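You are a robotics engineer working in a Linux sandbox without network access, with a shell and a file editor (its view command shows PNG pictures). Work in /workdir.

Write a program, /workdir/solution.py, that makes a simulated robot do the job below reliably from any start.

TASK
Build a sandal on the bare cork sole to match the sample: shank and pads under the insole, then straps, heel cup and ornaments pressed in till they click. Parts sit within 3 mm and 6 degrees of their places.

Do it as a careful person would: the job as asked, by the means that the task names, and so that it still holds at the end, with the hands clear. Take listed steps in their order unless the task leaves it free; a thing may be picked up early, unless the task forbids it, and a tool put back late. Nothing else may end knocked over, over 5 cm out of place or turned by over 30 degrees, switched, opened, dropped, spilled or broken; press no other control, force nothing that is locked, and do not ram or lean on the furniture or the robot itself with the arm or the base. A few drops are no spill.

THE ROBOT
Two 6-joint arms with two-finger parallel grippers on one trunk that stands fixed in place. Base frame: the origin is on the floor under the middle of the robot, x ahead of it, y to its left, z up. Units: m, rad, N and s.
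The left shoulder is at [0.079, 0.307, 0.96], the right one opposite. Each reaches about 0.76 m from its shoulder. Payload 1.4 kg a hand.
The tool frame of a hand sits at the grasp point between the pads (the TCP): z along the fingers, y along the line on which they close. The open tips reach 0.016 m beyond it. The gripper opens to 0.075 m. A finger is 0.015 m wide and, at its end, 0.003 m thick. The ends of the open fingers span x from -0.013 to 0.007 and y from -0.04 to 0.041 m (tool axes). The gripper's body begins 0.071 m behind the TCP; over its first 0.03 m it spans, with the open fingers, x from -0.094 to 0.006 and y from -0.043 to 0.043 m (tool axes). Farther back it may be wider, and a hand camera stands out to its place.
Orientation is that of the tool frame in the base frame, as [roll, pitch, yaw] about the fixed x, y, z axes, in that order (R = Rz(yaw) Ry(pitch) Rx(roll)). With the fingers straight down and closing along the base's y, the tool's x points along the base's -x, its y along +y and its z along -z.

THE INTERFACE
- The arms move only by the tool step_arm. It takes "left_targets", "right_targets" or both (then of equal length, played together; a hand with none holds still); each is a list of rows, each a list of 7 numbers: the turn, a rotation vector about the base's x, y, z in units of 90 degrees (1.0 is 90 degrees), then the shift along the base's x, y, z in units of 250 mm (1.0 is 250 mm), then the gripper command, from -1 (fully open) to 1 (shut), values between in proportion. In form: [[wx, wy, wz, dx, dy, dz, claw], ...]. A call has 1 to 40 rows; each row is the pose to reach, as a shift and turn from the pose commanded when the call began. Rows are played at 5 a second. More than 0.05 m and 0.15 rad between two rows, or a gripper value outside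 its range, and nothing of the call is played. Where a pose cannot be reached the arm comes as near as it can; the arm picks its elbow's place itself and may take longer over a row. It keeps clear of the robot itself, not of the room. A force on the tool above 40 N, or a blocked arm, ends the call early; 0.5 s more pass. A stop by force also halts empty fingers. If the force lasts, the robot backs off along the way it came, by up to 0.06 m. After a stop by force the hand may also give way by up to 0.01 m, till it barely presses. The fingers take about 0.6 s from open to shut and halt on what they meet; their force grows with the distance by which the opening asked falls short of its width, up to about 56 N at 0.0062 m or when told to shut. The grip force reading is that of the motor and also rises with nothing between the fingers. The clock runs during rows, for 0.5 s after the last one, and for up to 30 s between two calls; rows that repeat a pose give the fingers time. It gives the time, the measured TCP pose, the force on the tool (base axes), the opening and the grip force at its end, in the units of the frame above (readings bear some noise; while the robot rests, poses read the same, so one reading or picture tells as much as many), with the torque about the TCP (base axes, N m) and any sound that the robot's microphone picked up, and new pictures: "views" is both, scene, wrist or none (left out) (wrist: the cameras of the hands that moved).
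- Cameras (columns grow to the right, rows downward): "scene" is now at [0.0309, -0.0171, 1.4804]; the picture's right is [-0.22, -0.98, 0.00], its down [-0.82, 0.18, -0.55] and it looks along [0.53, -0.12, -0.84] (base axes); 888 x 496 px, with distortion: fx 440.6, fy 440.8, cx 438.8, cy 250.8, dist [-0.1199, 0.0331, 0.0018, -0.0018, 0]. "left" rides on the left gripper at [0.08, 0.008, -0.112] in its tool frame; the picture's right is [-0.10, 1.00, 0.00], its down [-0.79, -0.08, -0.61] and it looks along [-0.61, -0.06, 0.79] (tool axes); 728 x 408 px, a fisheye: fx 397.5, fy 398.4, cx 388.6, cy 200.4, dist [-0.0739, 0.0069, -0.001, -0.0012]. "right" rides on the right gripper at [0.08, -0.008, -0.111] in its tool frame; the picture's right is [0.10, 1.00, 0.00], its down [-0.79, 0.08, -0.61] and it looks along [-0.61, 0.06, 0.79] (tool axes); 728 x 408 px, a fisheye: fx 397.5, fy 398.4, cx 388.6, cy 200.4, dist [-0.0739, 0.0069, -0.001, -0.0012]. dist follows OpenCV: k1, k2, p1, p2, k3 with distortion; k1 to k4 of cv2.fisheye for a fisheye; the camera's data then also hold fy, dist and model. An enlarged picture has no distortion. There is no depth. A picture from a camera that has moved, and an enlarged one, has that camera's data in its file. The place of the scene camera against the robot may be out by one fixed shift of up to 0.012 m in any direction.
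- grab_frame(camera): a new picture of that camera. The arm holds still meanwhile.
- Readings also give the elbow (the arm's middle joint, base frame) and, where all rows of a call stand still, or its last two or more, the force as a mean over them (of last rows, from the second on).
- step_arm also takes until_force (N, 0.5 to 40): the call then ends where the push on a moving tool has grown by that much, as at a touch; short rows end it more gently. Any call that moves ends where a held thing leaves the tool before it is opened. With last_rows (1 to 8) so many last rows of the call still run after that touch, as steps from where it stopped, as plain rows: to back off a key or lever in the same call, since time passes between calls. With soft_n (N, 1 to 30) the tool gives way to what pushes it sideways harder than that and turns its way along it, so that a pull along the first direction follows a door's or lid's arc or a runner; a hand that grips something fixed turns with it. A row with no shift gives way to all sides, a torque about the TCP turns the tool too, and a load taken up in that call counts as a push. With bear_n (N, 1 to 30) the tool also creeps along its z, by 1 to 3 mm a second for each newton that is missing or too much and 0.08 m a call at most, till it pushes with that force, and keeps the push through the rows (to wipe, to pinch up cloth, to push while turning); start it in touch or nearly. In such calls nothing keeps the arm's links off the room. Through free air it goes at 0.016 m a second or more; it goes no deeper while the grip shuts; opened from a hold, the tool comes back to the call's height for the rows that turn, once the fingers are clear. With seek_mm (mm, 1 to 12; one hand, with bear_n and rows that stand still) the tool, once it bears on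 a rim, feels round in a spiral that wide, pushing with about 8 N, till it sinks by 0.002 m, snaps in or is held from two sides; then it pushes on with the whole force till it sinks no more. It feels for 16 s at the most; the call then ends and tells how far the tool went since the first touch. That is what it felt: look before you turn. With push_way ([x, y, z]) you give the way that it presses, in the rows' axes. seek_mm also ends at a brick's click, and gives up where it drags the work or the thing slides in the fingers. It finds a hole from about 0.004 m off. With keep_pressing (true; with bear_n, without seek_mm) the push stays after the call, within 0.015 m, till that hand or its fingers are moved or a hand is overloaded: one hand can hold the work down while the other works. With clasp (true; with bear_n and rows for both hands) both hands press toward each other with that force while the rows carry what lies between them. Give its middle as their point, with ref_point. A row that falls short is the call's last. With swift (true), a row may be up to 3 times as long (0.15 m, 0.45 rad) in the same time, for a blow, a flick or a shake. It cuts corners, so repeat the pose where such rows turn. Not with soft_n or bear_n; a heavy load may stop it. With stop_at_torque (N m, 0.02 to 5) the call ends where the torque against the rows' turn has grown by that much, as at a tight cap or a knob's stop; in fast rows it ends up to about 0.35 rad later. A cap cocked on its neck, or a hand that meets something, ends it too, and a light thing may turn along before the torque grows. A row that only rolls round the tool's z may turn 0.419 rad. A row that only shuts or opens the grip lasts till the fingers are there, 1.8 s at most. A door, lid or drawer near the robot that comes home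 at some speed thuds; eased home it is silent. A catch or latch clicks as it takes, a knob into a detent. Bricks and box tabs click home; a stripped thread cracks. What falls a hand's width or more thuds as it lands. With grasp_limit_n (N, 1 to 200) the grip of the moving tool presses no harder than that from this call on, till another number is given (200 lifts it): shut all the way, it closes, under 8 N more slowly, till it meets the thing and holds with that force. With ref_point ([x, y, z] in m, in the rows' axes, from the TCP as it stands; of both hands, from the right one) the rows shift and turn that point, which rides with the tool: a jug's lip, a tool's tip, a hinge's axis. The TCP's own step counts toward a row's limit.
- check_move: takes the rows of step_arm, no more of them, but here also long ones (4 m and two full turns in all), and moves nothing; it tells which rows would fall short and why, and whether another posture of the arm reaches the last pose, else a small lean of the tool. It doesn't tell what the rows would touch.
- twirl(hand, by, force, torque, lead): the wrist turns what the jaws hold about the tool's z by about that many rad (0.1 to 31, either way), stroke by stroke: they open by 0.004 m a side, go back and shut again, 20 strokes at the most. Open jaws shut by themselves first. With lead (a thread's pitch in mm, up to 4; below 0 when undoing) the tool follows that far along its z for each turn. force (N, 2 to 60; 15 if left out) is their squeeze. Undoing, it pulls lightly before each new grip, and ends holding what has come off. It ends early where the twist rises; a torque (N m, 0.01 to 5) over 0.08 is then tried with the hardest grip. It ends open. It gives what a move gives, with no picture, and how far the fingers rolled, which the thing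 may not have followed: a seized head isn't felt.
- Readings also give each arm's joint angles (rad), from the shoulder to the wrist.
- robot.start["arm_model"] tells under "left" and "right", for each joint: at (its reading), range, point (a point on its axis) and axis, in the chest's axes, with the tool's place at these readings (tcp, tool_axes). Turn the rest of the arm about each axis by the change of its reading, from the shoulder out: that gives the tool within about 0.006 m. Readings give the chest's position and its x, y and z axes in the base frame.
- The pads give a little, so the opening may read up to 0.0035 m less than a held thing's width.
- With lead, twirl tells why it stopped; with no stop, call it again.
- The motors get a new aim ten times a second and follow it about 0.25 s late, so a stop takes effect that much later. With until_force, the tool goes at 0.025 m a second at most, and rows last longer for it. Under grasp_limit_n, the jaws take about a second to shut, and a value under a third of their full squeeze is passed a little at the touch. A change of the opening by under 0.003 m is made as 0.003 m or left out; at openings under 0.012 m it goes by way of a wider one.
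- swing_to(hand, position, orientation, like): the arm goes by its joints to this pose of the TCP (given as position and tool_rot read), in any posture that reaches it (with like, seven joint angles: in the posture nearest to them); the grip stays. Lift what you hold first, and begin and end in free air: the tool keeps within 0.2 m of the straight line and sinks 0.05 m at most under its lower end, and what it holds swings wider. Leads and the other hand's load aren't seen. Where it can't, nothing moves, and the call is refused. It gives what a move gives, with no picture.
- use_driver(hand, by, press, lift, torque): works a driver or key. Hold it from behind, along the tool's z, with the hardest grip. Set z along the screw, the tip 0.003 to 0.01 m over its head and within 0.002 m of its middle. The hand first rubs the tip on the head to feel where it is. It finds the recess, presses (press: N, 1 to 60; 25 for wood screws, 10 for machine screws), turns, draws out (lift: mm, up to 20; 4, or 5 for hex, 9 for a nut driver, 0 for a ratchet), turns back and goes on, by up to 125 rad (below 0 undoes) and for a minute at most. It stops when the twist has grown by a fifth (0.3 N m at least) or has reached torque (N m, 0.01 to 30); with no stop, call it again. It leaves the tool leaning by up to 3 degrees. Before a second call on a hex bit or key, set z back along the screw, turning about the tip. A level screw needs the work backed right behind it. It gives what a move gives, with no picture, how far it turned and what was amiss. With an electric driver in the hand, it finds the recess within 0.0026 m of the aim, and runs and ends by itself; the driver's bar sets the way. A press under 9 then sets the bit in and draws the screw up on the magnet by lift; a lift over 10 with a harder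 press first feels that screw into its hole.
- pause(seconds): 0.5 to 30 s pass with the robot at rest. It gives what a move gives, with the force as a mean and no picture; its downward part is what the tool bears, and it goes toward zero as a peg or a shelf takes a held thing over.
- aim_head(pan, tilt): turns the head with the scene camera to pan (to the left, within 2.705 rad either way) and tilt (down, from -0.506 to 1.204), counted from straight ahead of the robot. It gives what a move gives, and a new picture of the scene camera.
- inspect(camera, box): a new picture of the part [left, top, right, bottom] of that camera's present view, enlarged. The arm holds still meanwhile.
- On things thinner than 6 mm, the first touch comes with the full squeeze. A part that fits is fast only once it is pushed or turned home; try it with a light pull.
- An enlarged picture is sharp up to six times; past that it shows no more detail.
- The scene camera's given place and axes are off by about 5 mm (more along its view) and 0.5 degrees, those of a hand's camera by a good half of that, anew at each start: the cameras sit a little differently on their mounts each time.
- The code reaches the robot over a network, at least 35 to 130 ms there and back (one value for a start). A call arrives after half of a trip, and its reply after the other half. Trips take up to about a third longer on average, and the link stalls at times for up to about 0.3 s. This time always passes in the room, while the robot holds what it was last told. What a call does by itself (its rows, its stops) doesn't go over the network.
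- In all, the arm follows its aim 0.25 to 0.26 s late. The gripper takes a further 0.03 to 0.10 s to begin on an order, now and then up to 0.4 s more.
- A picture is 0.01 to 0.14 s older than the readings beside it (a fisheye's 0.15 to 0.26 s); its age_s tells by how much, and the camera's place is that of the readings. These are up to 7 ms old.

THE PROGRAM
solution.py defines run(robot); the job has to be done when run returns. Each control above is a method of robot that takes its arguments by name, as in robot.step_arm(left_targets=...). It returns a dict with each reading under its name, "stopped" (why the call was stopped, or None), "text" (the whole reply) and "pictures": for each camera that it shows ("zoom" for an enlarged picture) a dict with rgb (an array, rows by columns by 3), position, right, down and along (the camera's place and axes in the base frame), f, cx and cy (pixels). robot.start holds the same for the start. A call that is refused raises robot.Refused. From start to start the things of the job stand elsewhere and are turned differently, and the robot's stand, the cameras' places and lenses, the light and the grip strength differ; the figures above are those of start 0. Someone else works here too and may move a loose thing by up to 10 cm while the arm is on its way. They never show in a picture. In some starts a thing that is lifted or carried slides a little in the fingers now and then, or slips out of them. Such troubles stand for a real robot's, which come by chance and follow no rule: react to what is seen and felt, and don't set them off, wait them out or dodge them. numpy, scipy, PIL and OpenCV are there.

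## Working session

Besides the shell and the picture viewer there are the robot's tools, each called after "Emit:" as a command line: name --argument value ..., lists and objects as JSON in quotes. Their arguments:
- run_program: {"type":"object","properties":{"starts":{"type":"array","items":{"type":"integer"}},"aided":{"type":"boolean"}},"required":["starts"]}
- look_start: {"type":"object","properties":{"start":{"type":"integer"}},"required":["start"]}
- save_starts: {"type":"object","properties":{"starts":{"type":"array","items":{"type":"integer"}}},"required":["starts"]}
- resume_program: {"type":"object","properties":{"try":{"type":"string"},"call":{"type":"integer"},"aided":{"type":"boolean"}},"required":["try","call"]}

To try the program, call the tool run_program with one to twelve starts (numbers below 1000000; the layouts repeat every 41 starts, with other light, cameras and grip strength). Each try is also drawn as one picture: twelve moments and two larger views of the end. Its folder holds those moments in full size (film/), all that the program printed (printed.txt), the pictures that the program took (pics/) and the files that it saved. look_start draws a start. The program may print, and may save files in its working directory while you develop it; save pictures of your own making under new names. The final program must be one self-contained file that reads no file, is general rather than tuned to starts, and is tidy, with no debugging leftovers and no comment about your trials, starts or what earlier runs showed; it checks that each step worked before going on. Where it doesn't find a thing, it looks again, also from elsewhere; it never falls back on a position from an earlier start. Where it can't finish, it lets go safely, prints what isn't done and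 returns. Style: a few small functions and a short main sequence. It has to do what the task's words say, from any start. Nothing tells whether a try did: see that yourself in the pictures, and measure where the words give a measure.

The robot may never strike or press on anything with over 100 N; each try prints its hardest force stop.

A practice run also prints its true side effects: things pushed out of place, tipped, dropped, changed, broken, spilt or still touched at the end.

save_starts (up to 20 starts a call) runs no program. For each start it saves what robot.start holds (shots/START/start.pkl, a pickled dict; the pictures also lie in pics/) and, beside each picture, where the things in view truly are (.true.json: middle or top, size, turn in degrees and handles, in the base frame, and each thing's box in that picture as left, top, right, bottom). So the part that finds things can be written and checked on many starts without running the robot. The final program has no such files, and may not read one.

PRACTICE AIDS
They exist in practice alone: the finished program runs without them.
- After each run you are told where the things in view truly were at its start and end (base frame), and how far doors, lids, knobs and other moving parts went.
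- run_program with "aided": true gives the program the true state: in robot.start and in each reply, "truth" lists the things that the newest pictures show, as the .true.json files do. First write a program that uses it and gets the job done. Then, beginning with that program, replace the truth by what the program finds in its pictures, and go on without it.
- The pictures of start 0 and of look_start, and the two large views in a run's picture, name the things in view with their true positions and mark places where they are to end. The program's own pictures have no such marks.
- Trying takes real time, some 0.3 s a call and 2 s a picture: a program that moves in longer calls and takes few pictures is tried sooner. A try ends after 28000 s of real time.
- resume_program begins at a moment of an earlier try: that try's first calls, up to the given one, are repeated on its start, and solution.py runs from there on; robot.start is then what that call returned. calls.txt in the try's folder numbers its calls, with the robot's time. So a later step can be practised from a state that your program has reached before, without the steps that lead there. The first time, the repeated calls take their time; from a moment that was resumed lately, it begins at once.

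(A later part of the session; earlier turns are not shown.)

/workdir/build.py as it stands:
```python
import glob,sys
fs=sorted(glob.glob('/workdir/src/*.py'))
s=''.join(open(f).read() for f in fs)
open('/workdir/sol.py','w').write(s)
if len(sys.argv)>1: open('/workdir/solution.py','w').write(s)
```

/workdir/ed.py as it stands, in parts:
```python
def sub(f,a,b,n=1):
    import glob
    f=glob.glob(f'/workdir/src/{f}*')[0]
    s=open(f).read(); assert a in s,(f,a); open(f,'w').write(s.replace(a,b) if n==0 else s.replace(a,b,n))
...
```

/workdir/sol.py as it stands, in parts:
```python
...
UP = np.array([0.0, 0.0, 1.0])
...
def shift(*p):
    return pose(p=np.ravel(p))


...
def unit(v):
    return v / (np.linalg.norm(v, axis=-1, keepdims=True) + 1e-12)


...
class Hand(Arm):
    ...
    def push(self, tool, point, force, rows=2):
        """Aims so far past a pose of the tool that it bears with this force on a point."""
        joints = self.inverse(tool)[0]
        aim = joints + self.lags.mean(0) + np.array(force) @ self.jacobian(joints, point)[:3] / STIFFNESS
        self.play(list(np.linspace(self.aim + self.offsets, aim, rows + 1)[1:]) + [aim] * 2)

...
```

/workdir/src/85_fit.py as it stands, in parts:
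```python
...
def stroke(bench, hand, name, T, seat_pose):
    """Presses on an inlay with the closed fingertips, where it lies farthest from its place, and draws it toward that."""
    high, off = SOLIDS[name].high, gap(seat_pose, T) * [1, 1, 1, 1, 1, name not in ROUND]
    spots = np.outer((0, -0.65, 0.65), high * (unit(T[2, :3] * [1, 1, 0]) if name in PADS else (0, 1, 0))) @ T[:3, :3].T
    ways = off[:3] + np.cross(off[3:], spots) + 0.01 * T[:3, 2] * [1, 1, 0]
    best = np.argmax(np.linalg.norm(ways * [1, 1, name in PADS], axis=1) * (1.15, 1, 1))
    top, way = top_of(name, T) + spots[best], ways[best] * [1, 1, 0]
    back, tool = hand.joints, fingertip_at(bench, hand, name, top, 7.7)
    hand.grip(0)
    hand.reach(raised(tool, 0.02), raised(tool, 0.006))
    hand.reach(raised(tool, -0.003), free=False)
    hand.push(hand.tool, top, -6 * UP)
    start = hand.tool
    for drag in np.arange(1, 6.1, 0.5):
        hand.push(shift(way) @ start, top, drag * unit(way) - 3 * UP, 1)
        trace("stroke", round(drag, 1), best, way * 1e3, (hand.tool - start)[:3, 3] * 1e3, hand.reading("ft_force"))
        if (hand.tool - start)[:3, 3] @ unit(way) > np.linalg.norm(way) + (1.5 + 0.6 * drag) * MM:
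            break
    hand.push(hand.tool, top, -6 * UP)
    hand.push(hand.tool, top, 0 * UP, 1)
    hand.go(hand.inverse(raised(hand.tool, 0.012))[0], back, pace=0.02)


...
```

```bash
cd /workdir && cat src/50_arm.py src/70_bench.py
```

```text
# ---------------------------------------------------------------- the arms

UPPER_ARM, FOREARM, FOREARM_BEND, WRIST = 0.264, np.hypot(0.245, 0.06), np.arctan2(0.06, 0.245), 0.074
WRIST_TO_TCP = np.array([0.044, 0, 0.1663])
JOINT_LIMITS = np.array([[-1.7, -1.536, 0.035, -1.536, -1.536, -2.059], [1.7, 2.059, 3.054, 1.536, 1.536, 2.059]])
LAGS = np.outer([-1, 1], [5, 15, 10, 8, 8, 6]) * 1e-3
STIFFNESS = np.array([80, 80, 80, 10, 10, 10.0])
TUCKED = np.array([0, -0.55, 2.0, 1.45, 0, 0])
MIDWAY = np.array([0, 0.53, 1.55, 1.05, 0, 0])
OPEN = 75
CLICKS = {"snap": 1, "pop": -1}


class Trouble(Exception):
    """A step did not go as planned."""


class Missing(Trouble):
    """A thing was looked for everywhere in vain."""


MISHAPS = (Trouble, ValueError, IndexError, cv2.error)


class Arm:
    """Joints: base yaw, shoulder, elbow, wrist pitch, wrist yaw and roll."""

    def __init__(self, side):
        self.side, self.outward = side, 1 if side == "left" else -1
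        self.base = np.array([0.06, 0.3 * self.outward, 0.96])

    def chain(self, joints):
        """The tool's pose, and a point on each joint's axis, and those axes."""
        yaw, shoulder, elbow, pitch, swing, roll = np.moveaxis(joints, -1, 0)
        heading, slope = turn(2, yaw), shoulder + elbow - np.pi / 2
        rises = np.stack([0 * yaw, np.pi / 2 - shoulder, FOREARM_BEND - slope, -slope - pitch], -1)[..., None]
        links = (np.cos(rises) * heading[..., None, :, 0] + np.sin(rises) * UP) * [[0.02], [UPPER_ARM], [FOREARM], [WRIST]]
        points = self.base + np.concatenate([0 * links[..., :1, :], links, 0 * links[..., :1, :]], -2).cumsum(-2)
        pitched = heading @ turn(1, slope + pitch)
        R = pitched @ turn(2, swing) @ turn(0, roll) @ turn(1, np.pi / 2)
        axes = np.stack([heading[..., 2], *[heading[..., 1]] * 3, pitched[..., 2], R[..., 2]], -2)
        return pose(R, points[..., 5, :] + R @ WRIST_TO_TCP), points, axes

    def forward(self, joints):
        return self.chain(joints)[0]

    def jacobian(self, joints, point):
        _, points, axes = self.chain(joints)
        return np.c_[np.cross(axes, point - points), axes].T

    def inverse(self, T):
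        """Joints for a pose of the tool, and by how much they keep from their limits and the elbow from being straight."""
        R = T[..., :3, :3]
        x, y, z = np.moveaxis(T[..., :3, 3] - R @ WRIST_TO_TCP - self.base, -1, 0)
        yaw = np.arctan2(y, x)
        M = turn(2, -yaw) @ R @ turn(1, -np.pi / 2)
        down = np.arctan2(-M[..., 2, 0], M[..., 0, 0])
        r, z = np.hypot(x, y) - 0.02 - WRIST * np.cos(down), z + WRIST * np.sin(down)
        d = np.hypot(r, z)
        shoulder = np.arctan2(r, z) - np.arccos(np.clip((UPPER_ARM ** 2 + d ** 2 - FOREARM ** 2) / (2 * UPPER_ARM * d), -1, 1))
        slope = FOREARM_BEND - np.arctan2(z - UPPER_ARM * np.cos(shoulder), r - UPPER_ARM * np.sin(shoulder))
        joints = np.stack([yaw, shoulder, slope - shoulder + np.pi / 2, down - slope,
                           np.arcsin(np.clip(M[..., 1, 0], -1, 1)), np.arctan2(-M[..., 1, 2], M[..., 1, 1])], -1)
        room = np.minimum(joints - JOINT_LIMITS[0], JOINT_LIMITS[1] - joints).min(-1)
        return joints, np.minimum(room, joints[..., 2] - FOREARM_BEND - 0.27)


class Rig:
    """The robot's controls. Keeps the latest readings, and the sounds of parts that snap in or pop out."""

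    def __init__(self, robot):
        self.robot, self.readings, self.clicks = robot, dict(robot.start), []

    def __call__(self, control, **arguments):
        try:
            reply = getattr(self.robot, control)(**arguments)
        except self.robot.Refused as refusal:
            raise Trouble(f"the robot refused: {refusal}") from refusal
        self.readings.update(reply)
        self.clicks += [CLICKS[sound] for sound in reply.get("heard", "").split(", ") if sound in CLICKS]
        return reply

    def clicked(self, since):
        """Whether the last that was heard, after so many clicks, was a part snapping home."""
        return self.clicks[since:][-1:] == [1]


class Hand(Arm):
    """Moves one arm. Its joints truly stand at their readings plus offsets, which its camera finds."""

    def __init__(self, rig, side):
        super().__init__(side)
        self.rig, self.nominal, self.offsets, self.opening = rig, Arm(side), np.zeros(6), OPEN
        self.aim, self.lags = self.joints, LAGS
        self.held = self.grasp = self.hold = self.origin = None
        self.tried, self.failed = [], []
        self.lens = rig.readings["pictures"][side]
        self.mount = inv(self.read_pose) @ Picture(self.lens).T

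    def adjust(self, offsets):
        """Takes on these offsets; in a middling posture they turn the tool without shifting it."""
        self.offsets = offsets
        self.base = self.nominal.base + (self.nominal.forward(MIDWAY) - self.nominal.forward(MIDWAY + offsets))[:3, 3]

    def reading(self, name):
        return self.rig.readings[f"{self.side}_{name}"]

    @property
    def width(self):
        return self.reading("width") / MM

    @property
    def read_pose(self):
        return pose(Rotation.from_euler("xyz", self.reading("tool_rot")).as_matrix(), self.reading("position"))

    @property
    def joints(self):
        yaw, shoulder, _, elbow, pitch, swing, roll = self.reading("joint angles")
        rough = np.array([-yaw * self.outward, shoulder, elbow, pitch, (swing - np.pi / 2) * self.outward, -roll * self.outward])
        T, weights = self.nominal.forward(rough), np.repeat([7, 0.7], 3)
        A = self.nominal.jacobian(rough, T[:3, 3]) * weights[:, None]
        return rough + self.offsets + np.linalg.solve(A.T @ A + np.eye(6), A.T @ (weights * gap(self.read_pose, T)))

    @property
    def tool(self):
        return self.forward(self.joints)

    def synchronise(self):
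        """Makes the commanded pose a known one."""
        T = self.read_pose
        self.aim = self.nominal.inverse(T)[0]
        self.rig("swing_to", hand=self.side, position=T[:3, 3].tolist(), orientation=list(self.reading("tool_rot")))

    def rows_to(self, corners, pace):
        """Joint positions along straight lines from the present aim through these, at most pace metres apart."""
        path = [self.aim + self.offsets]
        for corner in corners:
            tools = self.forward(np.linspace(path[-1], corner, 11))
            steps = inv(tools[:-1]) @ tools[1:]
            size = np.linalg.norm(np.r_[steps[:, :3, 3], 0.32 * rotvec(steps)], axis=1).max()
            path += list(np.linspace(path[-1], corner, int(10 * size / pace) + 2)[1:])
        return path[1:]

    def play(self, path, **options):
        """Commands these joint positions, in rows that are short enough; tells whether that went without a stop."""
        path = [np.clip(joints - self.offsets, *JOINT_LIMITS + [[0.01], [-0.01]]) + self.offsets for joints in path]
        while path := self.rows_to(path, 0.046):
            aims, path = np.array(path[:20]) - self.offsets, path[20:]
            start, claw = self.forward(self.aim), 1 - 2 * self.opening / OPEN
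            steps = [gap(T, start) for T in self.forward(aims)]
            rows = [np.r_[d[3:] / (np.pi / 2), d[:3] / 0.25, claw].tolist() for d in steps]
            reply, self.aim = self.rig("step_arm", **{f"{self.side}_targets": rows}, **options), aims[-1]
            if reply["stopped"] or "out of reach" in reply["text"]:
                self.synchronise()
            if "left the tool" in reply["text"]:
                raise Trouble("it slipped out of the fingers")
            if reply["stopped"]:
                return False
        return True

    def go(self, *corners, pace=0.04, free=True):
        """Moves through these joint positions, aiming past the last for a moment by as much as the joints trail."""
        sense = np.clip((corners[-1] - (corners[-2] if len(corners) > 1 else self.joints)) / 0.001, -1, 1)
        shares = (1 + np.outer([-1, 1], sense)) / 2
        path = self.rows_to([*corners[:-1], corners[-1] + (shares * self.lags).sum(0)], pace)
        if not self.play(path + path[-1:] * 2 + [corners[-1] + self.lags.mean(0)]):
            raise Trouble("the arm was stopped")
        short = (corners[-1] - self.joints) * np.abs(sense) * free
        if np.linalg.norm(self.jacobian(self.joints, self.tool[:3, 3]) @ short * np.repeat([1, 0.25], 3)) > 0.025:
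            self.play(self.rows_to([self.joints - 0.3 * short], pace))
            raise Trouble("the arm is held up")
        learnt = (0.3 + 0.4 * shares) * np.clip(short, -0.012, 0.012) * (self.joints[2] > 0.7)
        self.lags = np.clip(self.lags + learnt, LAGS - 0.014, LAGS + 0.014)

    def reach(self, *tools, free=True):
        """Moves the tool through these poses nearby."""
        self.go(*self.inverse(np.array(tools))[0], pace=0.01 if free else 0.004, free=free)

    def grip(self, opening, **options):
        self.opening = opening
        return self.play([self.aim + self.offsets] * 2, **options)

    def push(self, tool, point, force, rows=2):
        """Aims so far past a pose of the tool that it bears with this force on a point."""
        joints = self.inverse(tool)[0]
        aim = joints + self.lags.mean(0) + np.array(force) @ self.jacobian(joints, point)[:3] / STIFFNESS
        self.play(list(np.linspace(self.aim + self.offsets, aim, rows + 1)[1:]) + [aim] * 2)

    def look(self, points):
        """An enlarged picture that takes in these points, as far as they lie in the clear part of the view."""
        eye = self.tool @ self.mount
        pixels = np.clip(raw_pixels(self.lens, apply(inv(eye), points)), (120, 15), (660, 300))
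        low, high = pixels.min(0) - 14, pixels.max(0) + 14
        side = np.clip((high - low).max(), 130, 400)
        corner = np.clip((low + high - side) / 2, 0, np.array(self.lens["rgb"].shape[1::-1]) - side)
        shot = self.rig("inspect", camera=self.side, box=np.r_[corner, corner + side].astype(int).tolist())["pictures"]["zoom"]
        return Picture(shot, eye)


# ---------------------------------------------------------------- the bench

class Bench:
    """The hands, and what is known of where things are."""

    def __init__(self, robot):
        self.rig = Rig(robot)
        self.hands = [Hand(self.rig, side) for side in ("left", "right")]
        self.table, self.poses, self.built, self.strayed = None, {}, (), set()
        self.correction = np.eye(4)

    def solid(self, name):
        return sandal(self.built) if name == "sole" else SOLIDS[name]

    def things(self, *without):
        return [(self.solid(name), T) for name, T in self.poses.items() if name not in without]

    def room(self, *without):
        sunk = {name: shift(0, 0, -0.002 if name in ("block", "rest", "stand") else 0) @ T for name, T in self.poses.items()}
        return Room(self.table, [(self.solid(name), T) for name, T in sunk.items() if name not in without])

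    def in_view(self, hand, *without):
        """What the hand's camera may see besides these things."""
        near = [(solid, T) for solid, T in self.things(*without) if np.linalg.norm(T[:3, 3] - hand.tool[:3, 3]) < 0.35]
        held = [(SOLIDS[hand.held], hand.tool @ hand.hold)] if hand.held and hand.held not in without else []
        return near + held + [(fingers(round(hand.width, 1)), hand.tool)]

    def park(self, hand):
        goal = TUCKED + [1.1 * hand.outward, 0, 0, 0, 0, 0]
        if np.abs(hand.joints - goal).max() > 0.1:
            hand.go(*(route(hand, goal, self.room()) if self.poses else [np.r_[hand.joints[0], goal[1:]], goal]))

    def travel(self, hand, goal):
        """Takes a hand to these joint positions, with the other out of the way."""
        self.park(self.hands[hand is self.hands[0]])
        load = apply(hand.hold, few(SOLIDS[hand.held].skin[0])) if hand.held else None
        hand.go(*route(hand, goal, self.room(), load))


def overview(bench):
    """The table as seen from straight above, put together from enlarged pictures of the head's camera."""
    for hand in bench.hands:
        bench.park(hand)
    lens = bench.rig("aim_head", pan=0.0, tilt=1.0)["pictures"]["scene"]
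    shots = []
    for xs, ys in itertools.product(((0.12, 0.34), (0.33, 0.57), (0.56, 0.9)), ((-0.72, -0.23), (-0.24, 0.24), (0.23, 0.72))):
        corners = np.array(list(itertools.product(xs, ys, [TABLE_Z])))
        pixels = np.clip(raw_pixels(lens, apply(inv(Picture(lens).T), corners)), 0, lens["rgb"].shape[1::-1])
        box = np.r_[pixels.min(0), pixels.max(0)].astype(int).tolist()
        shots.append(bench.rig("inspect", camera="scene", box=box)["pictures"]["zoom"])
    return top_view(shots)


def loose(bench):
    return [name for name in SEATS if name not in bench.built]


def note(bench, found):
    """Takes down the poses of things that were found, and of the supports that some of them lie on."""
    for name, T in found.items():
        if perched(name, T):
            bench.poses[name] = T
            continue
        bench.poses[name] = T = settled(name, T)
        if name in SUPPORTS and T[2, 3] > TABLE_Z + 0.006 and name != "buckle":
            bench.poses.setdefault(SUPPORTS[name][0], raised(T, -SUPPORTS[name][1]))


def wanted(bench):
    """The solids of all things that should be on the table."""
    held = [hand.held for hand in bench.hands]
    return {name: bench.solid(name) for name in ("sole", "sample", "stand", "sign", *loose(bench)) if name not in held}


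def survey(bench, least=0.015):
    """Finds what the head's camera shows; what has not moved by so much keeps the place that is known for it."""
    view = overview(bench)
    if bench.table is None:
        bench.table = find_table(view)
    back = inv(bench.correction)
    found = Finder(view, bench.table + back[:2, 3]).search(wanted(bench), {name: back @ T for name, T in bench.poses.items()})
    for name, T in found.items():
        T = settled(name, bench.correction @ T)
        if name not in bench.poses or unseated(name, T, bench.poses[name]) > least:
            note(bench, {name: T})


def scan(bench, spot):
    """Looks down on a spot with a hand's camera for things that are missing, also on top of others."""
    room = bench.room()
    ways = [(unit(spot - (hand.forward(joints) @ hand.mount)[:3, 3])[2], hand, joints)
            for hand in bench.hands for joints in viewpoints(hand, room, spot, 0.25, 0.33, 0.12)]
    if ways:
        _, hand, joints = min(ways, key=lambda way: way[0])
        hand.opening = OPEN
        bench.travel(hand, joints)
        picture = hand.look(spot + level(oblong(0.3, 0.3), 0))
        review(bench, hand, picture, list(bench.poses), 0.025)
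        missing = {name: solid for name, solid in wanted(bench).items() if name not in bench.poses}
        found = Finder(picture, bench.table, bench.in_view(hand)).search(missing, {})
        trace("scan", spot * 100, {n: (middle_of(n, T) * 1e3).round() for n, T in found.items()})
        note(bench, found)


def fit_mount(hand, views):
    """Corrects the place of the hand's camera by where it shows the fingers: views are pictures with their openings."""
    T, info = np.eye(4), belief(np.eye(4), hand.mount, [0.002] * 3 + [0.005] * 3)
    for reach in (30, 20, 12, 8, 5, 3, 3):
        H, g = info.copy(), info @ gap(np.eye(4), T)
        for picture, width in views:
            picture = picture.placed(hand.mount)
            outline = Outline(picture, fingers(round(width, 1)), T)
            J, (offset, power) = slopes(picture, outline, T), outline.measure(picture, reach)
            w = np.clip(power / 0.6, 0, 1) ** 2 * ~outline.plain * (outline.points[:, 2] > -0.025) * min(1, outline.spacing / 12)
            w /= ((1 + (offset / (0.5 * reach)) ** 2) * 0.25 * reach) ** 2
            H, g = H + J.T @ (w[:, None] * J), g + J.T @ (w * offset)
        T = nudged(T, np.linalg.solve(H, g))
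    hand.mount = inv(T) @ hand.mount


def fit_offsets(bench, sightings, guess):
    """Joint offsets and the sole's pose that agree with all sightings: hand, joint readings, sole in the camera's frame."""
    def sole(x):
        return shift(*x[12:14], 0) @ guess @ pose(turn(2, x[14]))

    def errors(x):
        for hand, offsets in zip(bench.hands, x[:12].reshape(2, 6)):
            hand.adjust(offsets.copy())
        gaps = [gap(hand.forward(joints + hand.offsets) @ hand.mount @ seen, sole(x)) for hand, joints, seen in sightings]
        spreads = np.repeat([0.0015, 0.005] * len(gaps) + [0.01, 0.04] * 2 + [0.012], 3)
        return np.r_[np.ravel(gaps), x] / spreads

    x = least_squares(errors, np.zeros(15), loss="soft_l1", f_scale=2).x
    bench.poses["sole"] = sole(x)
    return errors(x)


def sight_sole(bench, hand):
    """Fits the sole, whose place is only roughly known, to a picture that shows the fingers too."""
    T, solid, own = bench.poses["sole"], bench.solid("sole"), bench.in_view(hand)[-1:]
    picture = hand.look(np.r_[apply(T, solid.points), apply(hand.tool, fingers(hand.opening).points)])
    fit = Fit([(picture, own)], solid, T, belief(T, picture.T, [0.02] * 3 + [0.06] * 3), (30, 24, 16, 12, 8, 5, 3, 3),
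              swung(picture, solid, T, 0.05, own), 900)
    trace("calibration", hand, picture, solid, fit, T, own)
    return picture, fit


def study(bench, hand, guess, sightings):
    """A hand looks at the sole and its own fingers from several sides. Gives the pictures with their openings."""
    fit_offsets(bench, sightings, guess)
    spots = viewpoints(hand, bench.room(), guess[:3, 3] + TOP * MM * UP, 0.2, 0.34, 0.09)
    apart, views = 10 + hand.forward(spots)[:, 2, 3], []
    for opening in (75, 20, 60, 35, 50, 75, 20, 60, 35):
        hand.opening, goal = opening, spots[apart.argmax()]
        apart = np.minimum(apart, np.linalg.norm((spots - goal) * [1.5, 1, 1, 1, 1, 0.5], axis=1))
        with contextlib.suppress(Trouble):
            bench.travel(hand, goal)
            picture, fit = sight_sole(bench, hand)
            if fit.quality > 0.5:
                views.append((picture.placed(hand.mount), hand.width))
                sightings.append((hand, hand.joints - hand.offsets, inv(picture.T) @ fit.T))
                fit_offsets(bench, sightings, guess)
        if len(views) == 6:
            break
    return views


def calibrate(bench):
    """Learns where the hands truly are, and does so afresh if the sole was moved meanwhile."""
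    for _ in range(3):
        guess, sightings = bench.poses["sole"], []
        views = {hand: study(bench, hand, guess, sightings) for hand in bench.hands}
        bench.poses["sole"] = guess
        survey(bench, 0.005)
        if bench.poses["sole"] is guess:
            break
    for hand in bench.hands:
        if len(views[hand]) < 3:
            raise Trouble("a hand's camera does not make out the sole")
        fit_mount(hand, views[hand])
    trace("residuals", fit_offsets(bench, sightings, guess)[:-15].reshape(-1, 6).std(0))
    moved_by = shift(bench.poses["sole"][:3, 3] - guess[:3, 3])
    bench.poses.update({name: moved_by @ T for name, T in bench.poses.items() if name != "sole"})
    bench.table, bench.correction = bench.table + moved_by[:2, 3], moved_by @ bench.correction


def trace(*what):
    pass


def reaches(picture, T, first, least=3):
    """Ever shorter distances (pixels) over which to look for edges near a pose, from so many millimetres down."""
    return np.maximum(np.geomspace(first, 0.5, 5) * MM * picture.scale(T[:3, 3]), least)


def doubtful(name, fit, least):
    """Whether a fit is too poor to trust; silver and the buckle's back mirror what is round them, and so show fewer edges."""
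    return fit.quality < least * (0.7 if name == "large stud" or name == "buckle" and fit.T[2, 2] < 0.3 else 1)


def best_fit(fits, enough=0.85):
    """The first of these fits that is good enough, or else the best; a later one has to be clearly better."""
    best = None
    for fit in fits:
        best = fit if best is None or fit.quality > best.quality + 0.05 else best
        if best.quality > enough:
            break
    return best


def unevenness(picture, name, T, others):
    """How much the brightness varies where the flat underside of a stud would show."""
    radius, view = SOLIDS[name].high[0] / MM, inv(picture.T)
    points = apply(T, np.concatenate([level(circle(share * radius, n=40), STUD_PIN) for share in (0.5, 0.62, 0.74, 0.86)]) * MM)
    local = apply(view, points)
    depths = [solid.hit(view @ place, local[:, :2] / local[:, 2:])[0] for solid, place in [(SOLIDS[name], T), *others]]
    shown = np.min(depths, 0) > local[:, 2] - 0.3 * MM
    return np.ptp(np.percentile(picture.read(picture.pixels(points[None, shown]), 0.8)[..., 0], (10, 90))) if shown.any() else 1


def refit(bench, hand, picture, name, reach, doubt=0.0):
    """Fits a thing that lies within reach (metres) of its known place to a hand's picture.
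    Where the fit is worse than doubt, the thing may have come to lean on another or fallen over."""
    solid, known, others = bench.solid(name), bench.poses[name], bench.in_view(hand, name)
    middle, eye = middle_of(name, known), picture.T[:3, 3]

    def fitted(T, far=1.0, aloft=False):
        height = 0.005 if aloft else 0.002
        roll = 0.15 if aloft else 0.1 if name == "heel cup" or name not in ARCHES and T[2, 2] < 0.95 or T[2, 2] < -0.5 else 0.012
        weights, own = np.array([reach, reach, 2 * height]) ** -2, middle_of(name, T)
        ray = middle_of(name, swung(picture, solid, T, reach, others[-1:])) - eye
        start = shift(eye + far * ray * ((weights * ray) @ (own - eye)) / ((weights * ray) @ ray) - own) @ T
        prior = belief(T, shift(own), [0.01, 0.01, height, roll, roll, 0.1])
        return Fit([(picture, others)], solid, T, prior, reaches(picture, T, 3.5, 5 if name in STUDS else 3), start)

    fit = best_fit(fitted(known, far, perched(name, known)) for far in (1, 0.96, 1.04))
    if fit.quality < doubt:
        floors = {0.0, round(max(0, lowest(name, known)), 2)}
        tilted = [fitted(shift(middle) @ pose(prop) @ shift(-middle) @ known, far, True) for prop in PROPS for far in (1, 1.05)]
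        fallen = [fitted(lying(name, tilt, *middle[:2], yaw, floor), 1, floor > 0) for floor in floors if name in CARRIERS
                  for tilt in TILTS[name] for yaw in yaws_of(name, tilt, 30)]
        fit = max(fit, *tilted, *fallen, key=lambda f: f.quality + 0.08 * (f is fit) - 0.04 * (f in tilted))
    if doubt and name in STUDS:
        ways = [fit, fitted(fit.T @ pose(turn(0, np.pi), [0, 0, 16.2 * MM]), 1, perched(name, fit.T))]
        dome, pin = sorted(ways, key=lambda f: f.T[:3, 2] @ (middle - eye))
        trace("evenness", dome.quality, pin.quality, unevenness(picture, name, pin.T, others[-1:]) * 100)
        fit = pin if pin.quality - dome.quality > (0.12 if unevenness(picture, name, pin.T, others[-1:]) > 0.09 else -0.12) else dome
    trace(name, hand, picture, solid, fit, known, others)
    return fit


def review(bench, hand, picture, names, reach):
    """Corrects the places of those of these things that a hand's picture shows."""
    for name in names:
        middle = middle_of(name, bench.poses[name])
        if name not in ("block", "rest") and picture.shows(middle) and np.linalg.norm(middle - picture.T[:3, 3]) < 0.38:
            fit = refit(bench, hand, picture, name, reach)
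            if fit.quality > 0.65 and fit.seen > 100:
                note(bench, {name: fit.T})


def watch(bench, hand, name, reach, wide=False):
    """Looks at a loose part and notes where it is; a wide look notes its neighbours too."""
    points = apply(bench.poses[name], SOLIDS[name].points)
    margin = (0.09 if wide else reach) * np.array([[1, 0, 0], [-1, 0, 0], [0, 1, 0], [0, -1, 0]])
    picture = hand.look((few(points)[:, None] + margin).reshape(-1, 3))
    fit = refit(bench, hand, picture, name, reach, 0.88 if name in bench.strayed else 0.65)
    if doubtful(name, fit, 0.45 if name in bench.strayed else 0.55):
        raise Trouble(f"the {name} is not where it was")
    bench.poses[name] = fit.T
    if wide:
        review(bench, hand, picture, [other for other in bench.poses if other != name], reach)
```

```bash
cd /workdir && cat src/80_work.py src/20_models.py && cat dev/res.py dev/res2.py t.sh sum.sh full.sh
```

```text
# ---------------------------------------------------------------- taking and putting down

SQUEEZE = {"insole": 20, "heel pad": 20, "forefoot pad": 20}
SMALL = ("heel pad", "forefoot pad", *CARRIERS)


def approach(bench, name, plan):
    """Brings a hand close to the part and sees exactly where that lies. Gives the hand, the grasp and the tool's pose."""
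    last = None
    for habit in (1, 4, 20, 40, 80, 80):
        hand, grasp, tool = plan.choose(bench.poses[name], bench.room(name), habit)
        off = gap(backed(tool, STANDOFF), hand.tool)
        if hand is last and np.linalg.norm(off[:3]) < 0.006 and np.linalg.norm(off[3:]) < 0.06:
            return hand, grasp, tool
        hand.opening = grasp.opening if hand is last else max(grasp.opening, 60)
        hovers, play = hand.inverse(np.array([backed(tool, by) for by in (STANDOFF, 0.05, 0.07, 0.09)]))
        clear = (play > 0.03) & (bench.room().clearance(hand, hovers, hand_balls(hand.opening))[0] > 0.01)
        hand.tried = hovers[:1]
        bench.travel(hand, hovers[0 if hand is last else np.flatnonzero(clear).max(initial=0)])
        watch(bench, hand, name, 0.008 if hand is last else 0.025, wide=hand is not last)
        last = hand
    raise Trouble(f"the hand does not get to the {name}")


def held_points(hand):
    return apply(hand.tool @ hand.hold, few(SOLIDS[hand.held].points))


def check_hold(bench, hand, picture=None, spread=(0.001, 0.0003, 0.001, 0.01, 0.03, 0.01)):
    """Measures how the part sits between the fingers, where it may have slid. A small part's range takes a close look."""
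    name, tool, wide = hand.held, hand.tool, picture is not None
    picture, solid = picture or hand.look(held_points(hand)), (CLOSE_UP if hand.grasp.final else SOLIDS)[name]
    T, others, pads = tool @ hand.hold, bench.in_view(hand, name), tool @ shift(0, 0, 0.012)

    def fits():
        slack = belief(T, pads, (0.004, 0.0005, 0.004, 0.04, 0.15, 0.04))
        rough = (Fit([(picture, others)], SOLIDS[name], T, slack, reaches(picture, tool, 5),
                     swung(picture, SOLIDS[name], T, reach, others[-1:])).T for reach in (0.002, 0.012))
        for guess in itertools.chain([T], rough):
            yield Fit([(picture, others)], solid, guess, belief(guess, pads, spread), reaches(picture, tool, 2), count=800)

    fit = best_fit(fits())
    trace("hold " + name, hand, picture, solid, fit, T, others)
    if doubtful(name, fit, 0.75 if name == "shank" and not wide and not hand.failed else 0.4):
        raise Trouble(f"the {name} is not held as it should be")
    step, ray = middle_of(name, fit.T) - middle_of(name, T), unit(middle_of(name, T) - picture.T[:3, 3])
    slid = np.ptp(picture.pixels(apply(np.array([fit.T, T]), solid.points)), axis=0).max() / picture.scale(T[:3, 3])
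    steady = wide and name in ("shank", *SMALL) and slid < 0.9 * MM
    hand.hold = inv(tool) @ (shift(step - ray * (ray @ step)) @ T if steady else fit.T)
    if wide and name in SMALL and not steady:
        check_hold(bench, hand, spread=(0.004, 0.0005, 0.004, 0.04, 0.1, 0.04))


def feel(hand, name, T, tool):
    """The shift from where a part seems to lie to where it is felt: on its top, or for a stud on the table beside it."""
    ray = unit(middle_of(name, T) - (hand.tool @ hand.mount)[:3, 3])
    opening, height = (hand.opening, TABLE_Z + lowest(name, T)) if name in STUDS else (0, top_of(name, T)[2])
    hand.grip(opening)
    touch = raised(tool, height - apply(tool, tips(0))[:, 2].min())
    hand.reach(backed(raised(touch, 0.007), 0.015), raised(touch, 0.007))
    hand.reach(raised(touch, -0.005), free=False)
    rise = np.clip((hand.tool - touch)[2, 3], -0.006, 0.006)
    trace("felt", name, gap(hand.tool, touch)[:3] * 1000, hand.reading("ft_force"))
    hand.reach(raised(touch, rise + 0.006))
    return shift(rise * np.r_[ray[2] * ray[:2], 1])


def pick(bench, name, plan):
    hand, grasp, tool = approach(bench, name, plan)
    T, hand.opening = bench.poses[name], grasp.opening
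    tilted = perched(name, T) or name not in STUDS and T[2, 2] < 0.99
    if tilted or name in UPPERS or name == "shank" and not grasp.final:
        hand.reach(backed(tool, 0.02), tool)
    else:
        tool = feel(hand, name, T, tool) @ tool
        hand.grip(grasp.opening)
        hand.reach(tool)
    for slack in np.linspace(1, 1.5, 6) * MM:
        off = gap(tool, hand.tool)
        trace("at grasp", off * 1000)
        if -0.6 < off[2] / slack < 1.1 and np.linalg.norm(off[:3]) < 2.2 * slack:
            break
        if off[2] < -8 * MM:
            hand.reach(raised(hand.tool, 0.02))
            raise Trouble("something is in the way of the fingers")
        hand.reach(tool)
    hand.held, hand.grasp, hand.origin = name, grasp, hand.tool
    hand.hold = shift((inv(hand.tool) @ tool)[:3, 3] * [1, 0, 1]) @ inv(grasp.T)
    del bench.poses[name]
    hand.grip(0, grasp_limit_n=SQUEEZE.get(name, 30))
    trace("gripped", name, hand.width, grasp.width, hand.reading("finger_force"))
    if hand.width < 0.4 * grasp.width - 1:
        raise Trouble(f"the fingers missed the {name}")
    hand.reach(raised(tool, 0.025))
    check_hold(bench, hand, spread=(0.001, 0.0005, 0.001, *[0.02 if name in PADS else 0.04] * 3))
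    return hand


def let_go(hand):
    """Opens the fingers and draws them back; gives the pose at which the part was left."""
    T, tool = hand.tool @ hand.hold, hand.tool
    hand.push(tool, T[:3, 3], 0 * UP, 1)
    hand.grip(max(hand.grasp.opening, 13))
    hand.held = None
    hand.reach(tool @ shift(0.008 * hand.grasp.away), tool @ shift(0.025 * hand.grasp.away))
    return T


def put_down(bench, hand, goal):
    name = hand.held
    bench.travel(hand, hand.inverse(raised(goal, 0.02) @ inv(hand.hold))[0])
    with contextlib.suppress(Trouble):
        check_hold(bench, hand)
    hand.reach(raised(goal, 0.005) @ inv(hand.hold), raised(goal, -0.003) @ inv(hand.hold), free=False)
    trace("put down", gap(hand.tool @ hand.hold, goal) * 1000)
    bench.poses[name] = settled(name, let_go(hand))
    bench.strayed |= {name} & set(CARRIERS)


def put_back(bench, hand):
    """Takes what the hand still holds to where it came from."""
    hand.grip(0)
    if hand.width > 1:
        hand.reach(raised(hand.tool, 0.015))
        bench.travel(hand, hand.inverse(raised(hand.origin, 0.02))[0])
        hand.reach(raised(hand.origin, 0.006), hand.origin, free=False)


def empty(bench, hand, seated):
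    """Frees a hand after a mishap; its part is put back unless it is seated."""
    if not seated:
        with contextlib.suppress(*MISHAPS):
            put_back(bench, hand)
    bench.poses[hand.held] = hand.tool @ hand.hold
    with contextlib.suppress(*MISHAPS):
        let_go(hand)
    hand.held = None


# ---------------------------------------------------------------- the things, measured in mm

TOP, FLOOR, TAB, STUD_PIN, BUCKLE_PIN = 34.0, 31.1, 9.5, 5.6, 3.9
OUTLINE = curve(np.array([
    (-0.7, -127.8), (-17.9, -122.3), (-26.6, -115.2), (-33.3, -104.1), (-37.2, -87.1), (-39.5, -59.7),
    (-41.7, -30.8), (-45.9, -1.4), (-48.9, 26.0), (-48.6, 48.6), (-44.4, 71.7), (-37.4, 91.2), (-27.2, 107.4),
    (-15.2, 119.1), (-3.3, 125.3), (8.7, 127.0), (18.4, 125.1), (28.0, 118.5), (37.1, 106.7), (44.6, 89.0),
    (48.3, 68.9), (49.0, 44.9), (45.8, 20.4), (40.3, -9.2), (37.3, -34.7), (37.0, -63.7), (35.6, -88.6),
    (31.9, -104.3), (25.2, -115.3), (16.5, -122.4), (-0.7, -127.8)]), 91)[:-1]
SLOTS = {"heel cup": (-0.78, -82.0, 32.23, 10), "instep strap": (-2.0, -22.5, 34.94, 20),
         "wide strap": (-1.6, 29.7, 41.95, 28), "toe strap": (2.39, 73.8, 39.95, 12)}
POCKETS = {"shank": (oblong(14, 90), -1.62, -17.57, 6), "heel pad": (circle(17.85, n=32), -0.61, -90.86, 9),
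           "forefoot pad": (oblong(52, 30, r=12), 0.38, 53.74, 9)}
PADS = {"heel pad": BLUE, "forefoot pad": GREEN}
ARCHES = {
    "toe strap": [(40.0, 9.5), (38.9, 16.3), (35.6, 22.1), (29.9, 27.0), (21.6, 30.7), (11.6, 33.1), (0, 34.0)],
    "wide strap": [(42.0, 9.5), (40.8, 23.1), (37.6, 33.5), (32.2, 41.7), (24.2, 47.5), (13.7, 50.6), (0, 51.8)],
    "instep strap": [(35.0, 9.5), (34.3, 29.3), (32.0, 46.4), (28.1, 59.8), (25.6, 64.7), (22.5, 68.6),
                     (18.7, 71.2), (14.2, 72.9), (0, 74.0)]}
STITCHES = {"toe strap": (24, 4.44), "wide strap": (31, 4.37), "instep strap": (37, 4.22)}
CUP_MIDDLE = 24
CUP_WALL = [(32.7, 46.9, 27.7), (31.9, 37.1, 37.0), (30.5, 27.8, 43.7), (28.0, 19.4, 48.6), (23.3, 11.6, 52.6),
            (16.2, 5.1, 55.4), (7.4, 1.3, 56.9), (0, -0.1, 57.3)]


def mirrored(half):
    half = np.array(half, float)
    other = half[-2::-1].copy()
    other[:, 0] *= -1
    return np.r_[half, other]


def inset(by, from_slots):
    """The sole's outline drawn in by so much, with a notch where a slot comes near."""
    line = OUTLINE + by * loop_normals(OUTLINE)
    for x, y, half, width in SLOTS.values():
        ends = y + np.array([-1, 1]) * (width / 2 + 3 + from_slots)
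        for side, end in itertools.product((-1, 1), ends):
            after = np.roll(line, -1, 0)
            i = np.flatnonzero(((line[:, 1] > end) != (after[:, 1] > end)) & (line[:, 0] * side > 0))[0]
            cuts = [line[i] + (after[i] - line[i]) * (end + d - line[i, 1]) / (after[i, 1] - line[i, 1])
                    for d in (0.01 * side, -0.01 * side)]
            if abs(cuts[0][0] - x) > half - 2 - from_slots:
                line = np.insert(line, i + 1, cuts, axis=0)
        beside = (line[:, 1] > ends[0]) & (line[:, 1] < ends[1])
        line[beside, 0] = x + np.clip(line[beside, 0] - x, 2 + from_slots - half, half - 2 - from_slots)
    return line


def sole_faces():
    slots = [oblong(10.8, 3.8, -0.75, -122.4)]
    slots += [oblong(3.8, width + 0.8, x + side * half, y) for x, y, half, width in SLOTS.values() for side in (-1, 1)]
    pockets = [(shape * (1 + 1.15 / np.ptp(shape, axis=0)) + [x, y], FLOOR - depth)
               for shape, x, y, depth in POCKETS.values()]
    recess = inset(8.6, 0)
    faces = prism(OUTLINE, 0, 5.1, BLACK, False) + prism(OUTLINE, 5.1, 31, CORK, False)
    faces += prism(OUTLINE, 31, TOP, LEATHER, False) + flat(OUTLINE, TOP, LEATHER, [recess] + slots)
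    faces += pit(recess, FLOOR, TOP, SHADE) + flat(recess, FLOOR, CORK, [shape for shape, _ in pockets])
    for slot in slots:
        faces += pit(slot, 24, TOP, SHADE) + flat(slot, 24, SHADE)
    for shape, low in pockets:
        faces += pit(shape, low, FLOOR, PIT) + flat(shape, low, PIT)
    return faces


def pad_faces(name, scale=1.0):
    shape, depth = scale * POCKETS[name][0], POCKETS[name][3]
    profile = ((0.9, 0), (0, 0.9), (0, depth - 0.9), (0.9, depth))
    return loft([level(shape - by * loop_normals(shape), z) for by, z in profile], PADS[name])


def tab_faces(width, x, y=0.0, angle=0.0):
    rings = [level(oblong(1.2, width - 2.8), 0), level(oblong(3, width), 2), level(oblong(3, width), TAB - 0.001)]
    return moved(loft(rings, LEATHER), pose(turn(2, angle), [x * MM, y * MM, 0]))


def arch_of(name):
    line = curve(mirrored(ARCHES[name]), 2 * len(mirrored(ARCHES[name])) - 1)
    normals = normals_of(line)
    normals[[0, -1]] = (1, 0), (-1, 0)
    return line, normals


def strap_faces(name):
    width, (line, normals) = SLOTS[name][3], arch_of(name)
    rings = [[(x + i * nx * 1.48, j * (width / 2 + 2.95), z + i * nz * 1.48) for i, j in oblong(2, 2)]
             for (x, z), (nx, nz) in zip(line, normals)]
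    return loft(rings, LEATHER) + tab_faces(width, line[0, 0]) + tab_faces(width, -line[0, 0])


def stitch_faces(name):
    (count, pitch), line = STITCHES[name], curve(mirrored(ARCHES[name]), 400)
    line += 1.55 * normals_of(line)
    run = np.r_[0, np.cumsum(np.linalg.norm(np.diff(line, axis=0), axis=1))]
    along, across = oblong(2.5, 0.9).T
    at = run[-1] / 2 + pitch * (np.arange(count)[:, None] - (count - 1) / 2) + along
    return [(THREAD, [np.c_[x, side * (SLOTS[name][3] / 2 + 0.8) - across, z]])
            for x, z in zip(*(np.interp(at, run, v) for v in line.T)) for side in (-1, 1)]


def cup_faces():
    wall = curve(mirrored(CUP_WALL), 29)
    rings = [[(*(point[:2] + i * normal * 1.37), z) for i, z in ((1, TAB), (-1, TAB), (-1, point[2]), (1, point[2]))]
             for point, normal in zip(wall, normals_of(wall))]
    return loft(rings, LEATHER) + tab_faces(10, 32.23, 40.5) + tab_faces(10, -32.23, 40.5) + tab_faces(10, 0, 0, np.pi / 2)


def stud_faces(radius, dome, pin, material, wall):
    cap = [(dome * np.cos(a), 10.66 + 4 * np.sin(a)) for a in np.radians([0, 25, 50, 72])]
    body = lathe([(radius, STUD_PIN), (radius, 10.65)] + cap, material)
    return ([(wall, loops) for _, loops in body[:24]] + body[24:]
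            + lathe([(pin - 1.05, 0), (pin, 1.7), (pin, STUD_PIN - 0.001)], wall, 12))


def buckle_faces():
    half = mirrored([(25.4, 0), (24.5, 5.4), (21.6, 8.55), (16.0, 11.0), (9.6, 12.0), (0, 10.85)])
    line, section = curve(np.r_[half, -half[1:]], 41)[:-1], mirrored([(2.26, 0), (2.43, 0.75), (2.1, 2.2), (1.2, 3.2), (0, 3.5)])

    def swept(profile):
        plan = line[:, None] + profile[:, :1] * loop_normals(line)[:, None]
        rings = np.dstack([plan, 3.8 + profile[:, 1] - 4.1 * (plan[..., 0] / 25) ** 2])
        return loft(np.r_[rings, rings[:1]], GOLD, False)

    underside = [face for face in swept(np.array([(2.26, -0.05), (-4.3, -0.05)])) if area_vector(face[1][0])[2] < 0]
    faces = swept(section) + underside + prism(oblong(21.65, 10.8), BUCKLE_PIN, 6.3, GOLD)
    faces += prism(oblong(6.9, 18), BUCKLE_PIN + 0.1, 6.55, GOLD)
    faces += sum((flat(oblong(20, 2.4, 0, y, 1.1, 2), 6.6, STEEL) for y in (-3.73, 0, 3.73)), [])
    return faces + sum((lathe([(0.1, 0), (1.35, 1.3), (0.85, 1.35), (0.85, BUCKLE_PIN - 0.01)], STEEL, 8, x) for x in (-7, 7)), [])


def stand_faces():
    posts = prism(circle(6, 0, 7, 12), 6.01, 18, WOOD) + prism(circle(5, 0, 45, 12), 6.01, 18, WOOD)
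    return prism(oblong(50, 150), 0, 6, WOOD) + prism(oblong(18, 64, 0, -38), 6.01, 18, WOOD) + posts


def sign_faces():
    card = np.array([(-19.5, -45, 2), (-1.1, -45, 48), (-1.1, 45, 48), (-19.5, 45, 2)])
    return loft([[(-20, y, 0), (20, y, 0), (0, y, 50)] for y in (-48, 48)], WOOD) + [(CARD, [card])]


def seat(x, y, z):
    return shift(x * MM, y * MM, z * MM)


def on_strap(name, pin):
    return SEATS[name] @ seat(0, 0, ARCHES[name][-1][1] + 1.5 - pin)


SEATS = {name: seat(x, y, FLOOR - depth) for name, (_, x, y, depth) in POCKETS.items()}
SEATS["insole"] = seat(0, 0, FLOOR)
SEATS.update({name: seat(*SLOTS[name][:2], TOP - TAB) for name in ARCHES})
SEATS["heel cup"] = seat(-0.77, -122.4, TOP - TAB)
CARRIERS = {"small stud": "toe strap", "buckle": "wide strap", "large stud": "instep strap"}
INLAYS, UPPERS = (*POCKETS, "insole"), (*ARCHES, "heel cup")
PINS = {"small stud": STUD_PIN, "buckle": BUCKLE_PIN, "large stud": STUD_PIN}
SEATS.update({name: on_strap(strap, PINS[name]) for name, strap in CARRIERS.items()})

FACES = {"shank": prism(POCKETS["shank"][0], 0, 6, STEEL), **{name: pad_faces(name) for name in PADS}}
FACES.update({name: strap_faces(name) for name in ARCHES})
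FACES.update({
    "sole": sole_faces(), "insole": prism(inset(9.6, 1), 0, 4, BEIGE), "heel cup": cup_faces(),
    "small stud": stud_faces(7, 5.1, 2.1, GOLD, GOLD), "large stud": stud_faces(11, 8, 3, SILVER, MIRROR), "buckle": buckle_faces(),
    "stand": stand_faces(), "block": prism(oblong(50, 30), 0, 12, WOOD), "rest": prism(oblong(30, 220), 0, 14, WOOD),
    "sign": sign_faces()})


@functools.lru_cache(maxsize=20)
def sandal(parts):
    """The sole with these parts in their places."""
    shown = [name for name in parts if name not in POCKETS or "insole" not in parts]
    return Solid(FACES["sole"] + [face for name in shown for face in moved(FACES[name], SEATS[name])])


FACES["sample"] = [(m, [loop[::-1] * [-1, 1, 1] for loop in loops]) for m, loops in sandal(tuple(SEATS)).faces]
SOLIDS = {name: Solid(faces) for name, faces in FACES.items()}
CLOSE_UP = {**SOLIDS, **{name: Solid(FACES[name] + stitch_faces(name)) for name in ARCHES},
            **{name: Solid(pad_faces(name, 0.982)) for name in PADS}}

FINGER_RINGS = [(16, 4.2, -3.8, 0.1, 1.8), (15.5, 6, -5.4, 0.1, 2.7), (2, 6, -17.7, 0.1, 5.2), (-11.4, 6.1, -29.9, 0.9, 7.6),
                (-24.3, 6.2, -41, 1.6, 12.9), (-47.6, 6.3, -63, 3, 22.6), (-62, 6.4, -90, 3.6, 25)]


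def tips(opening):
    """Corners of the pads' ends in the tool frame; they reach a little beyond what shows of the fingers."""
    return np.array([(x, y * (opening / 2 + 3), 17.2) for x in (-7.7, 7.7) for y in (-1, 1)]) * MM


@functools.lru_cache(maxsize=40)
def fingers(opening):
    """Both fingers and the gripper's body in the tool frame, at this opening in mm."""
    faces = prism(oblong(100, 86, -44), -90, -63, FINGER)
    for side in (-1, 1):
        faces += loft([[(x, side * (opening / 2 + y), z)
                        for x, y in ((front, inner), (front, outer), (back, min(outer, inner + 3)), (back, inner))]
                       for z, front, back, inner, outer in FINGER_RINGS], FINGER)
    return Solid(faces)
import sys
run,n=sys.argv[1:3]; body=sys.argv[3] if len(sys.argv)>3 else 'for name in loose(b): build(b,name); b.built+=(name,); b.poses.pop(name,None); h.trace("built",name)'
open('/workdir/solution.py','w').write(f'''import sys; sys.path[:0]=['/workdir','/workdir/dev']
from harness import *
def run(robot):
    h=H(robot)
    try:
        b=h.restore('/workdir/runs/{run}/state{n}.pkl')
        {body}
    except Trouble as t: print('STOP',t)
    finally:
        for n in SEATS: h.say('END',n,h.true_seat(n))
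        h.R.save()
''')
import sys
run,n,side,body=sys.argv[1:5]
import glob
k=max(k for k in (int(s.split('state')[-1][:-4]) for s in glob.glob(f'/workdir/runs/{run}/state*.pkl')) if k<=int(n))
open('/workdir/solution.py','w').write(f'''import sys; sys.path[:0]=['/workdir','/workdir/dev']
from harness import *
def run(robot):
    h=H(robot)
    try:
        F=[f for f in pickle.load(open('/workdir/runs/{run}/fits.pkl','rb')) if f[0]<={n}]
        b=h.restore('/workdir/runs/{run}/state{k}.pkl')
        hand=b.hands['{side}'=='right']; b.poses['sole']=[f for f in F if f[1]=='sole'][-1][3]
        for x in b.hands: x.opening=round(x.width); x.synchronise()
        name=h.current=loose(b)[0]; T=[f for f in F if f[1]=='part '+name][-1][3]
        twin=min(twins_of(name),key=lambda w:np.linalg.norm(gap(T,b.poses['sole']@SEATS[name]@w)[3:]))
        {body}
        h.say('DONE',h.true_seat(name))
    except Trouble as t: print('STOP',t)
    finally:
        h.R.save()
''')
#!/bin/bash
# t.sh RUNDIR a b [exclude-regex]: trace lines of calls a..b
sed -E 's/ +/ /g; s/\[ /[/g; s/\. / /g; s/\.\]/]/g; s/-0 /0 /g' /workdir/runs/$1/trace.txt | awk -F'[][]' -v a=$2 -v b=$3 '$2>=a && $2<=b' | grep -v -E "^\[[0-9]+\] (${4:-ZZZ})" | cut -c1-135
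#!/bin/bash
# summary of runs with prefix $1
for d in /workdir/runs/$1*; do echo "== $(basename $d) $(grep -h WALL $d/trace.txt) built $(grep -c BUILT $d/trace.txt) landings $(grep -c '] down' $d/trace.txt) picks $(grep -c gripped $d/trace.txt) strokes $(grep -c 'stroke 0.8' $d/trace.txt)"; grep -h -E "TROUBLE" $d/trace.txt | cut -c1-110 | head -${2:-8}; grep -h -E "\] END" $d/trace.txt | python3 -c "
import sys,re
for l in sys.stdin:
    m=re.search(r'END (.*) TRUE \[(.*)\] yaw (.*) tilt (.*)',l)
    if not m: print('   ?',l.strip()); continue
    v=[float(x) for x in m[2].split()]
    if sum(x*x for x in v)**.5>2.6 or float(m[4])>3 or abs(float(m[3]))>3 and 'stud' not in m[1] and m[1]!='heel pad': print('   OFF',m[1],v,m[3],m[4],end=';')
print()"; done
cd /workdir; python3 build.py; cat > solution.py <<'F'
import sys; sys.path[:0]=['/workdir','/workdir/dev']
from harness import full
def run(robot): full(robot)
F
```

```bash
cd /workdir && cat ed.py && python3 - <<'E'
from ed import *
sub('85','''    hand.push(hand.tool, top, -6 * UP)
    start = hand.tool
    for drag in np.arange(1, 6.1, 0.5):
        hand.push(shift(way) @ start, top, drag * unit(way) - 3 * UP, 1)
''','''    hand.push(hand.tool, top, -7 * UP)
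    start = hand.tool
    for drag in np.arange(1, 9.1, 0.5):
        hand.push(shift(way) @ start, top, drag * unit(way) - 7 * UP, 1)
''')
sub('85','''    hand.push(hand.tool, top, -6 * UP)
    hand.push(hand.tool, top, 0 * UP, 1)
''','''    hand.push(hand.tool, top, -9 * UP)
    hand.push(hand.tool, top, 0 * UP, 1)
''')
E
python3 build.py; ./t.sh 063_start68 90 100 | head -20; python3 dev/res2.py 063_start68 96 left 'coax(b,hand,name,T,twin)'; grep -h "part shank" runs/063_start68/trace.txt | head -3
```

```text
def sub(f,a,b,n=1):
    import glob
    f=glob.glob(f'/workdir/src/{f}*')[0]
    s=open(f).read(); assert a in s,(f,a); open(f,'w').write(s.replace(a,b) if n==0 else s.replace(a,b,n))
def between(f,a,b,new):
    import glob
    f=glob.glob(f'/workdir/src/{f}*')[0]
    s=open(f).read(); i=s.index(a); j=s.index(b,i+1) if b else len(s); open(f,'w').write(s[:i]+new+s[j:])
[90] hold shank l q 0.66 n 641 [-0.4 0 0.3 0 -0.3 -0.2]
[90] sole l q 0.90 n 896 [-0.1 -0.1 -0.2 0 0.1 0 ]
[90] aim [-1.6 0.9 -3.1 0.1 0.7 0 ] miss 0.8 tilt 0.3 TRUE [-10.2 0.7 8.9] yaw 0.0 tilt 18
[92] sole l q 0.82 n 822 [0.1 0.6 0.1 0 0 0.1]
[92] down [-1.5 -0.4 -4.4 0.1 0.2 -0.1] TRUE [-13.2 0.7 0.9] yaw -1.0 tilt 18
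[96] sole l q 0.86 n 986 [0.3 -0.4 -0.3 0 0 -0.1]
[96] home 0.578393881453155
[96] part shank l q 0.88 n 274 [-3.8 -0.1 0.7 4.7 3 -1.6]
[96] unseated 4.18568084669247
[100] stroke 0.8 [3.3 -2 -1.1]
[96] part shank l q 0.88 n 274 [-3.8 -0.1  0.7  4.7  3.  -1.6]
[105] part shank l q 0.89 n 309 [-3.2 -1.  -0.3 -3.3  5.5 -0.6]
[116] part shank l q 0.90 n 309 [-3.9 -1.  -0.2 -3.   5.2 -0.5]
```

Emit:
resume_program --try "063_start68" --call 96 --aided true

```text
start 68: the program ran to its end; ended at 339 s after 86 calls; force stops 0; side effects: none; picture: runs/070_start68/film.png
truly, at the start (base frame, m): cork sole middle [0.515, 0.22, 0.757], turned 93.0 degrees; shoe shank middle [0.665, 0.427, 0.755], turned 156.0 degrees; heel pad middle [0.57, 0.363, 0.744], turned 93.0 degrees; forefoot pad middle [0.633, 0.338, 0.744], turned -86.0 degrees; leather insole middle [0.463, 0.441, 0.756], turned -176.0 degrees; heel cup middle [0.505, 0.072, 0.763], turned -29.0 degrees; toe strap middle [0.411, 0.103, 0.749], turned 113.0 degrees; wide strap middle [0.492, -0.316, 0.757], turned 125.0 degrees; instep strap middle [0.449, -0.152, 0.753], turned -33.0 degrees; small dome stud middle [0.581, -0.251, 0.747], turned 87.0 degrees; sandal buckle middle [0.73, -0.157, 0.762], turned 174.0 degrees; large dome stud middle [0.545, -0.063, 0.747], turned -81.0 degrees; insole rest middle [0.464, 0.442, 0.747], turned -86.0 degrees; ornament stand middle [0.692, -0.152, 0.749], turned -96.0 degrees
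truly, at the end (base frame, m): cork sole middle [0.515, 0.22, 0.757], turned 93.0 degrees; shoe shank middle [0.53, 0.22, 0.771], turned 93.0 degrees; heel pad middle [0.57, 0.363, 0.744], turned 93.0 degrees; forefoot pad middle [0.633, 0.338, 0.744], turned -86.0 degrees; leather insole middle [0.463, 0.441, 0.756], turned -176.0 degrees; heel cup middle [0.505, 0.072, 0.763], turned -29.0 degrees; toe strap middle [0.411, 0.103, 0.749], turned 113.0 degrees; wide strap middle [0.492, -0.316, 0.757], turned 125.0 degrees; instep strap middle [0.449, -0.152, 0.753], turned -33.0 degrees; small dome stud middle [0.581, -0.251, 0.747], turned 87.0 degrees; sandal buckle middle [0.73, -0.157, 0.762], turned 174.0 degrees; large dome stud middle [0.545, -0.063, 0.747], turned -81.0 degrees; finished sandal middle [0.724, 0.162, 0.795], turned -180.0 degrees; insole rest middle [0.464, 0.442, 0.747], turned -86.0 degrees; shank block middle [0.665, 0.427, 0.746], turned -114.0 degrees; sample sign middle [0.74, -0.055, 0.765], turned -90.0 degrees
```

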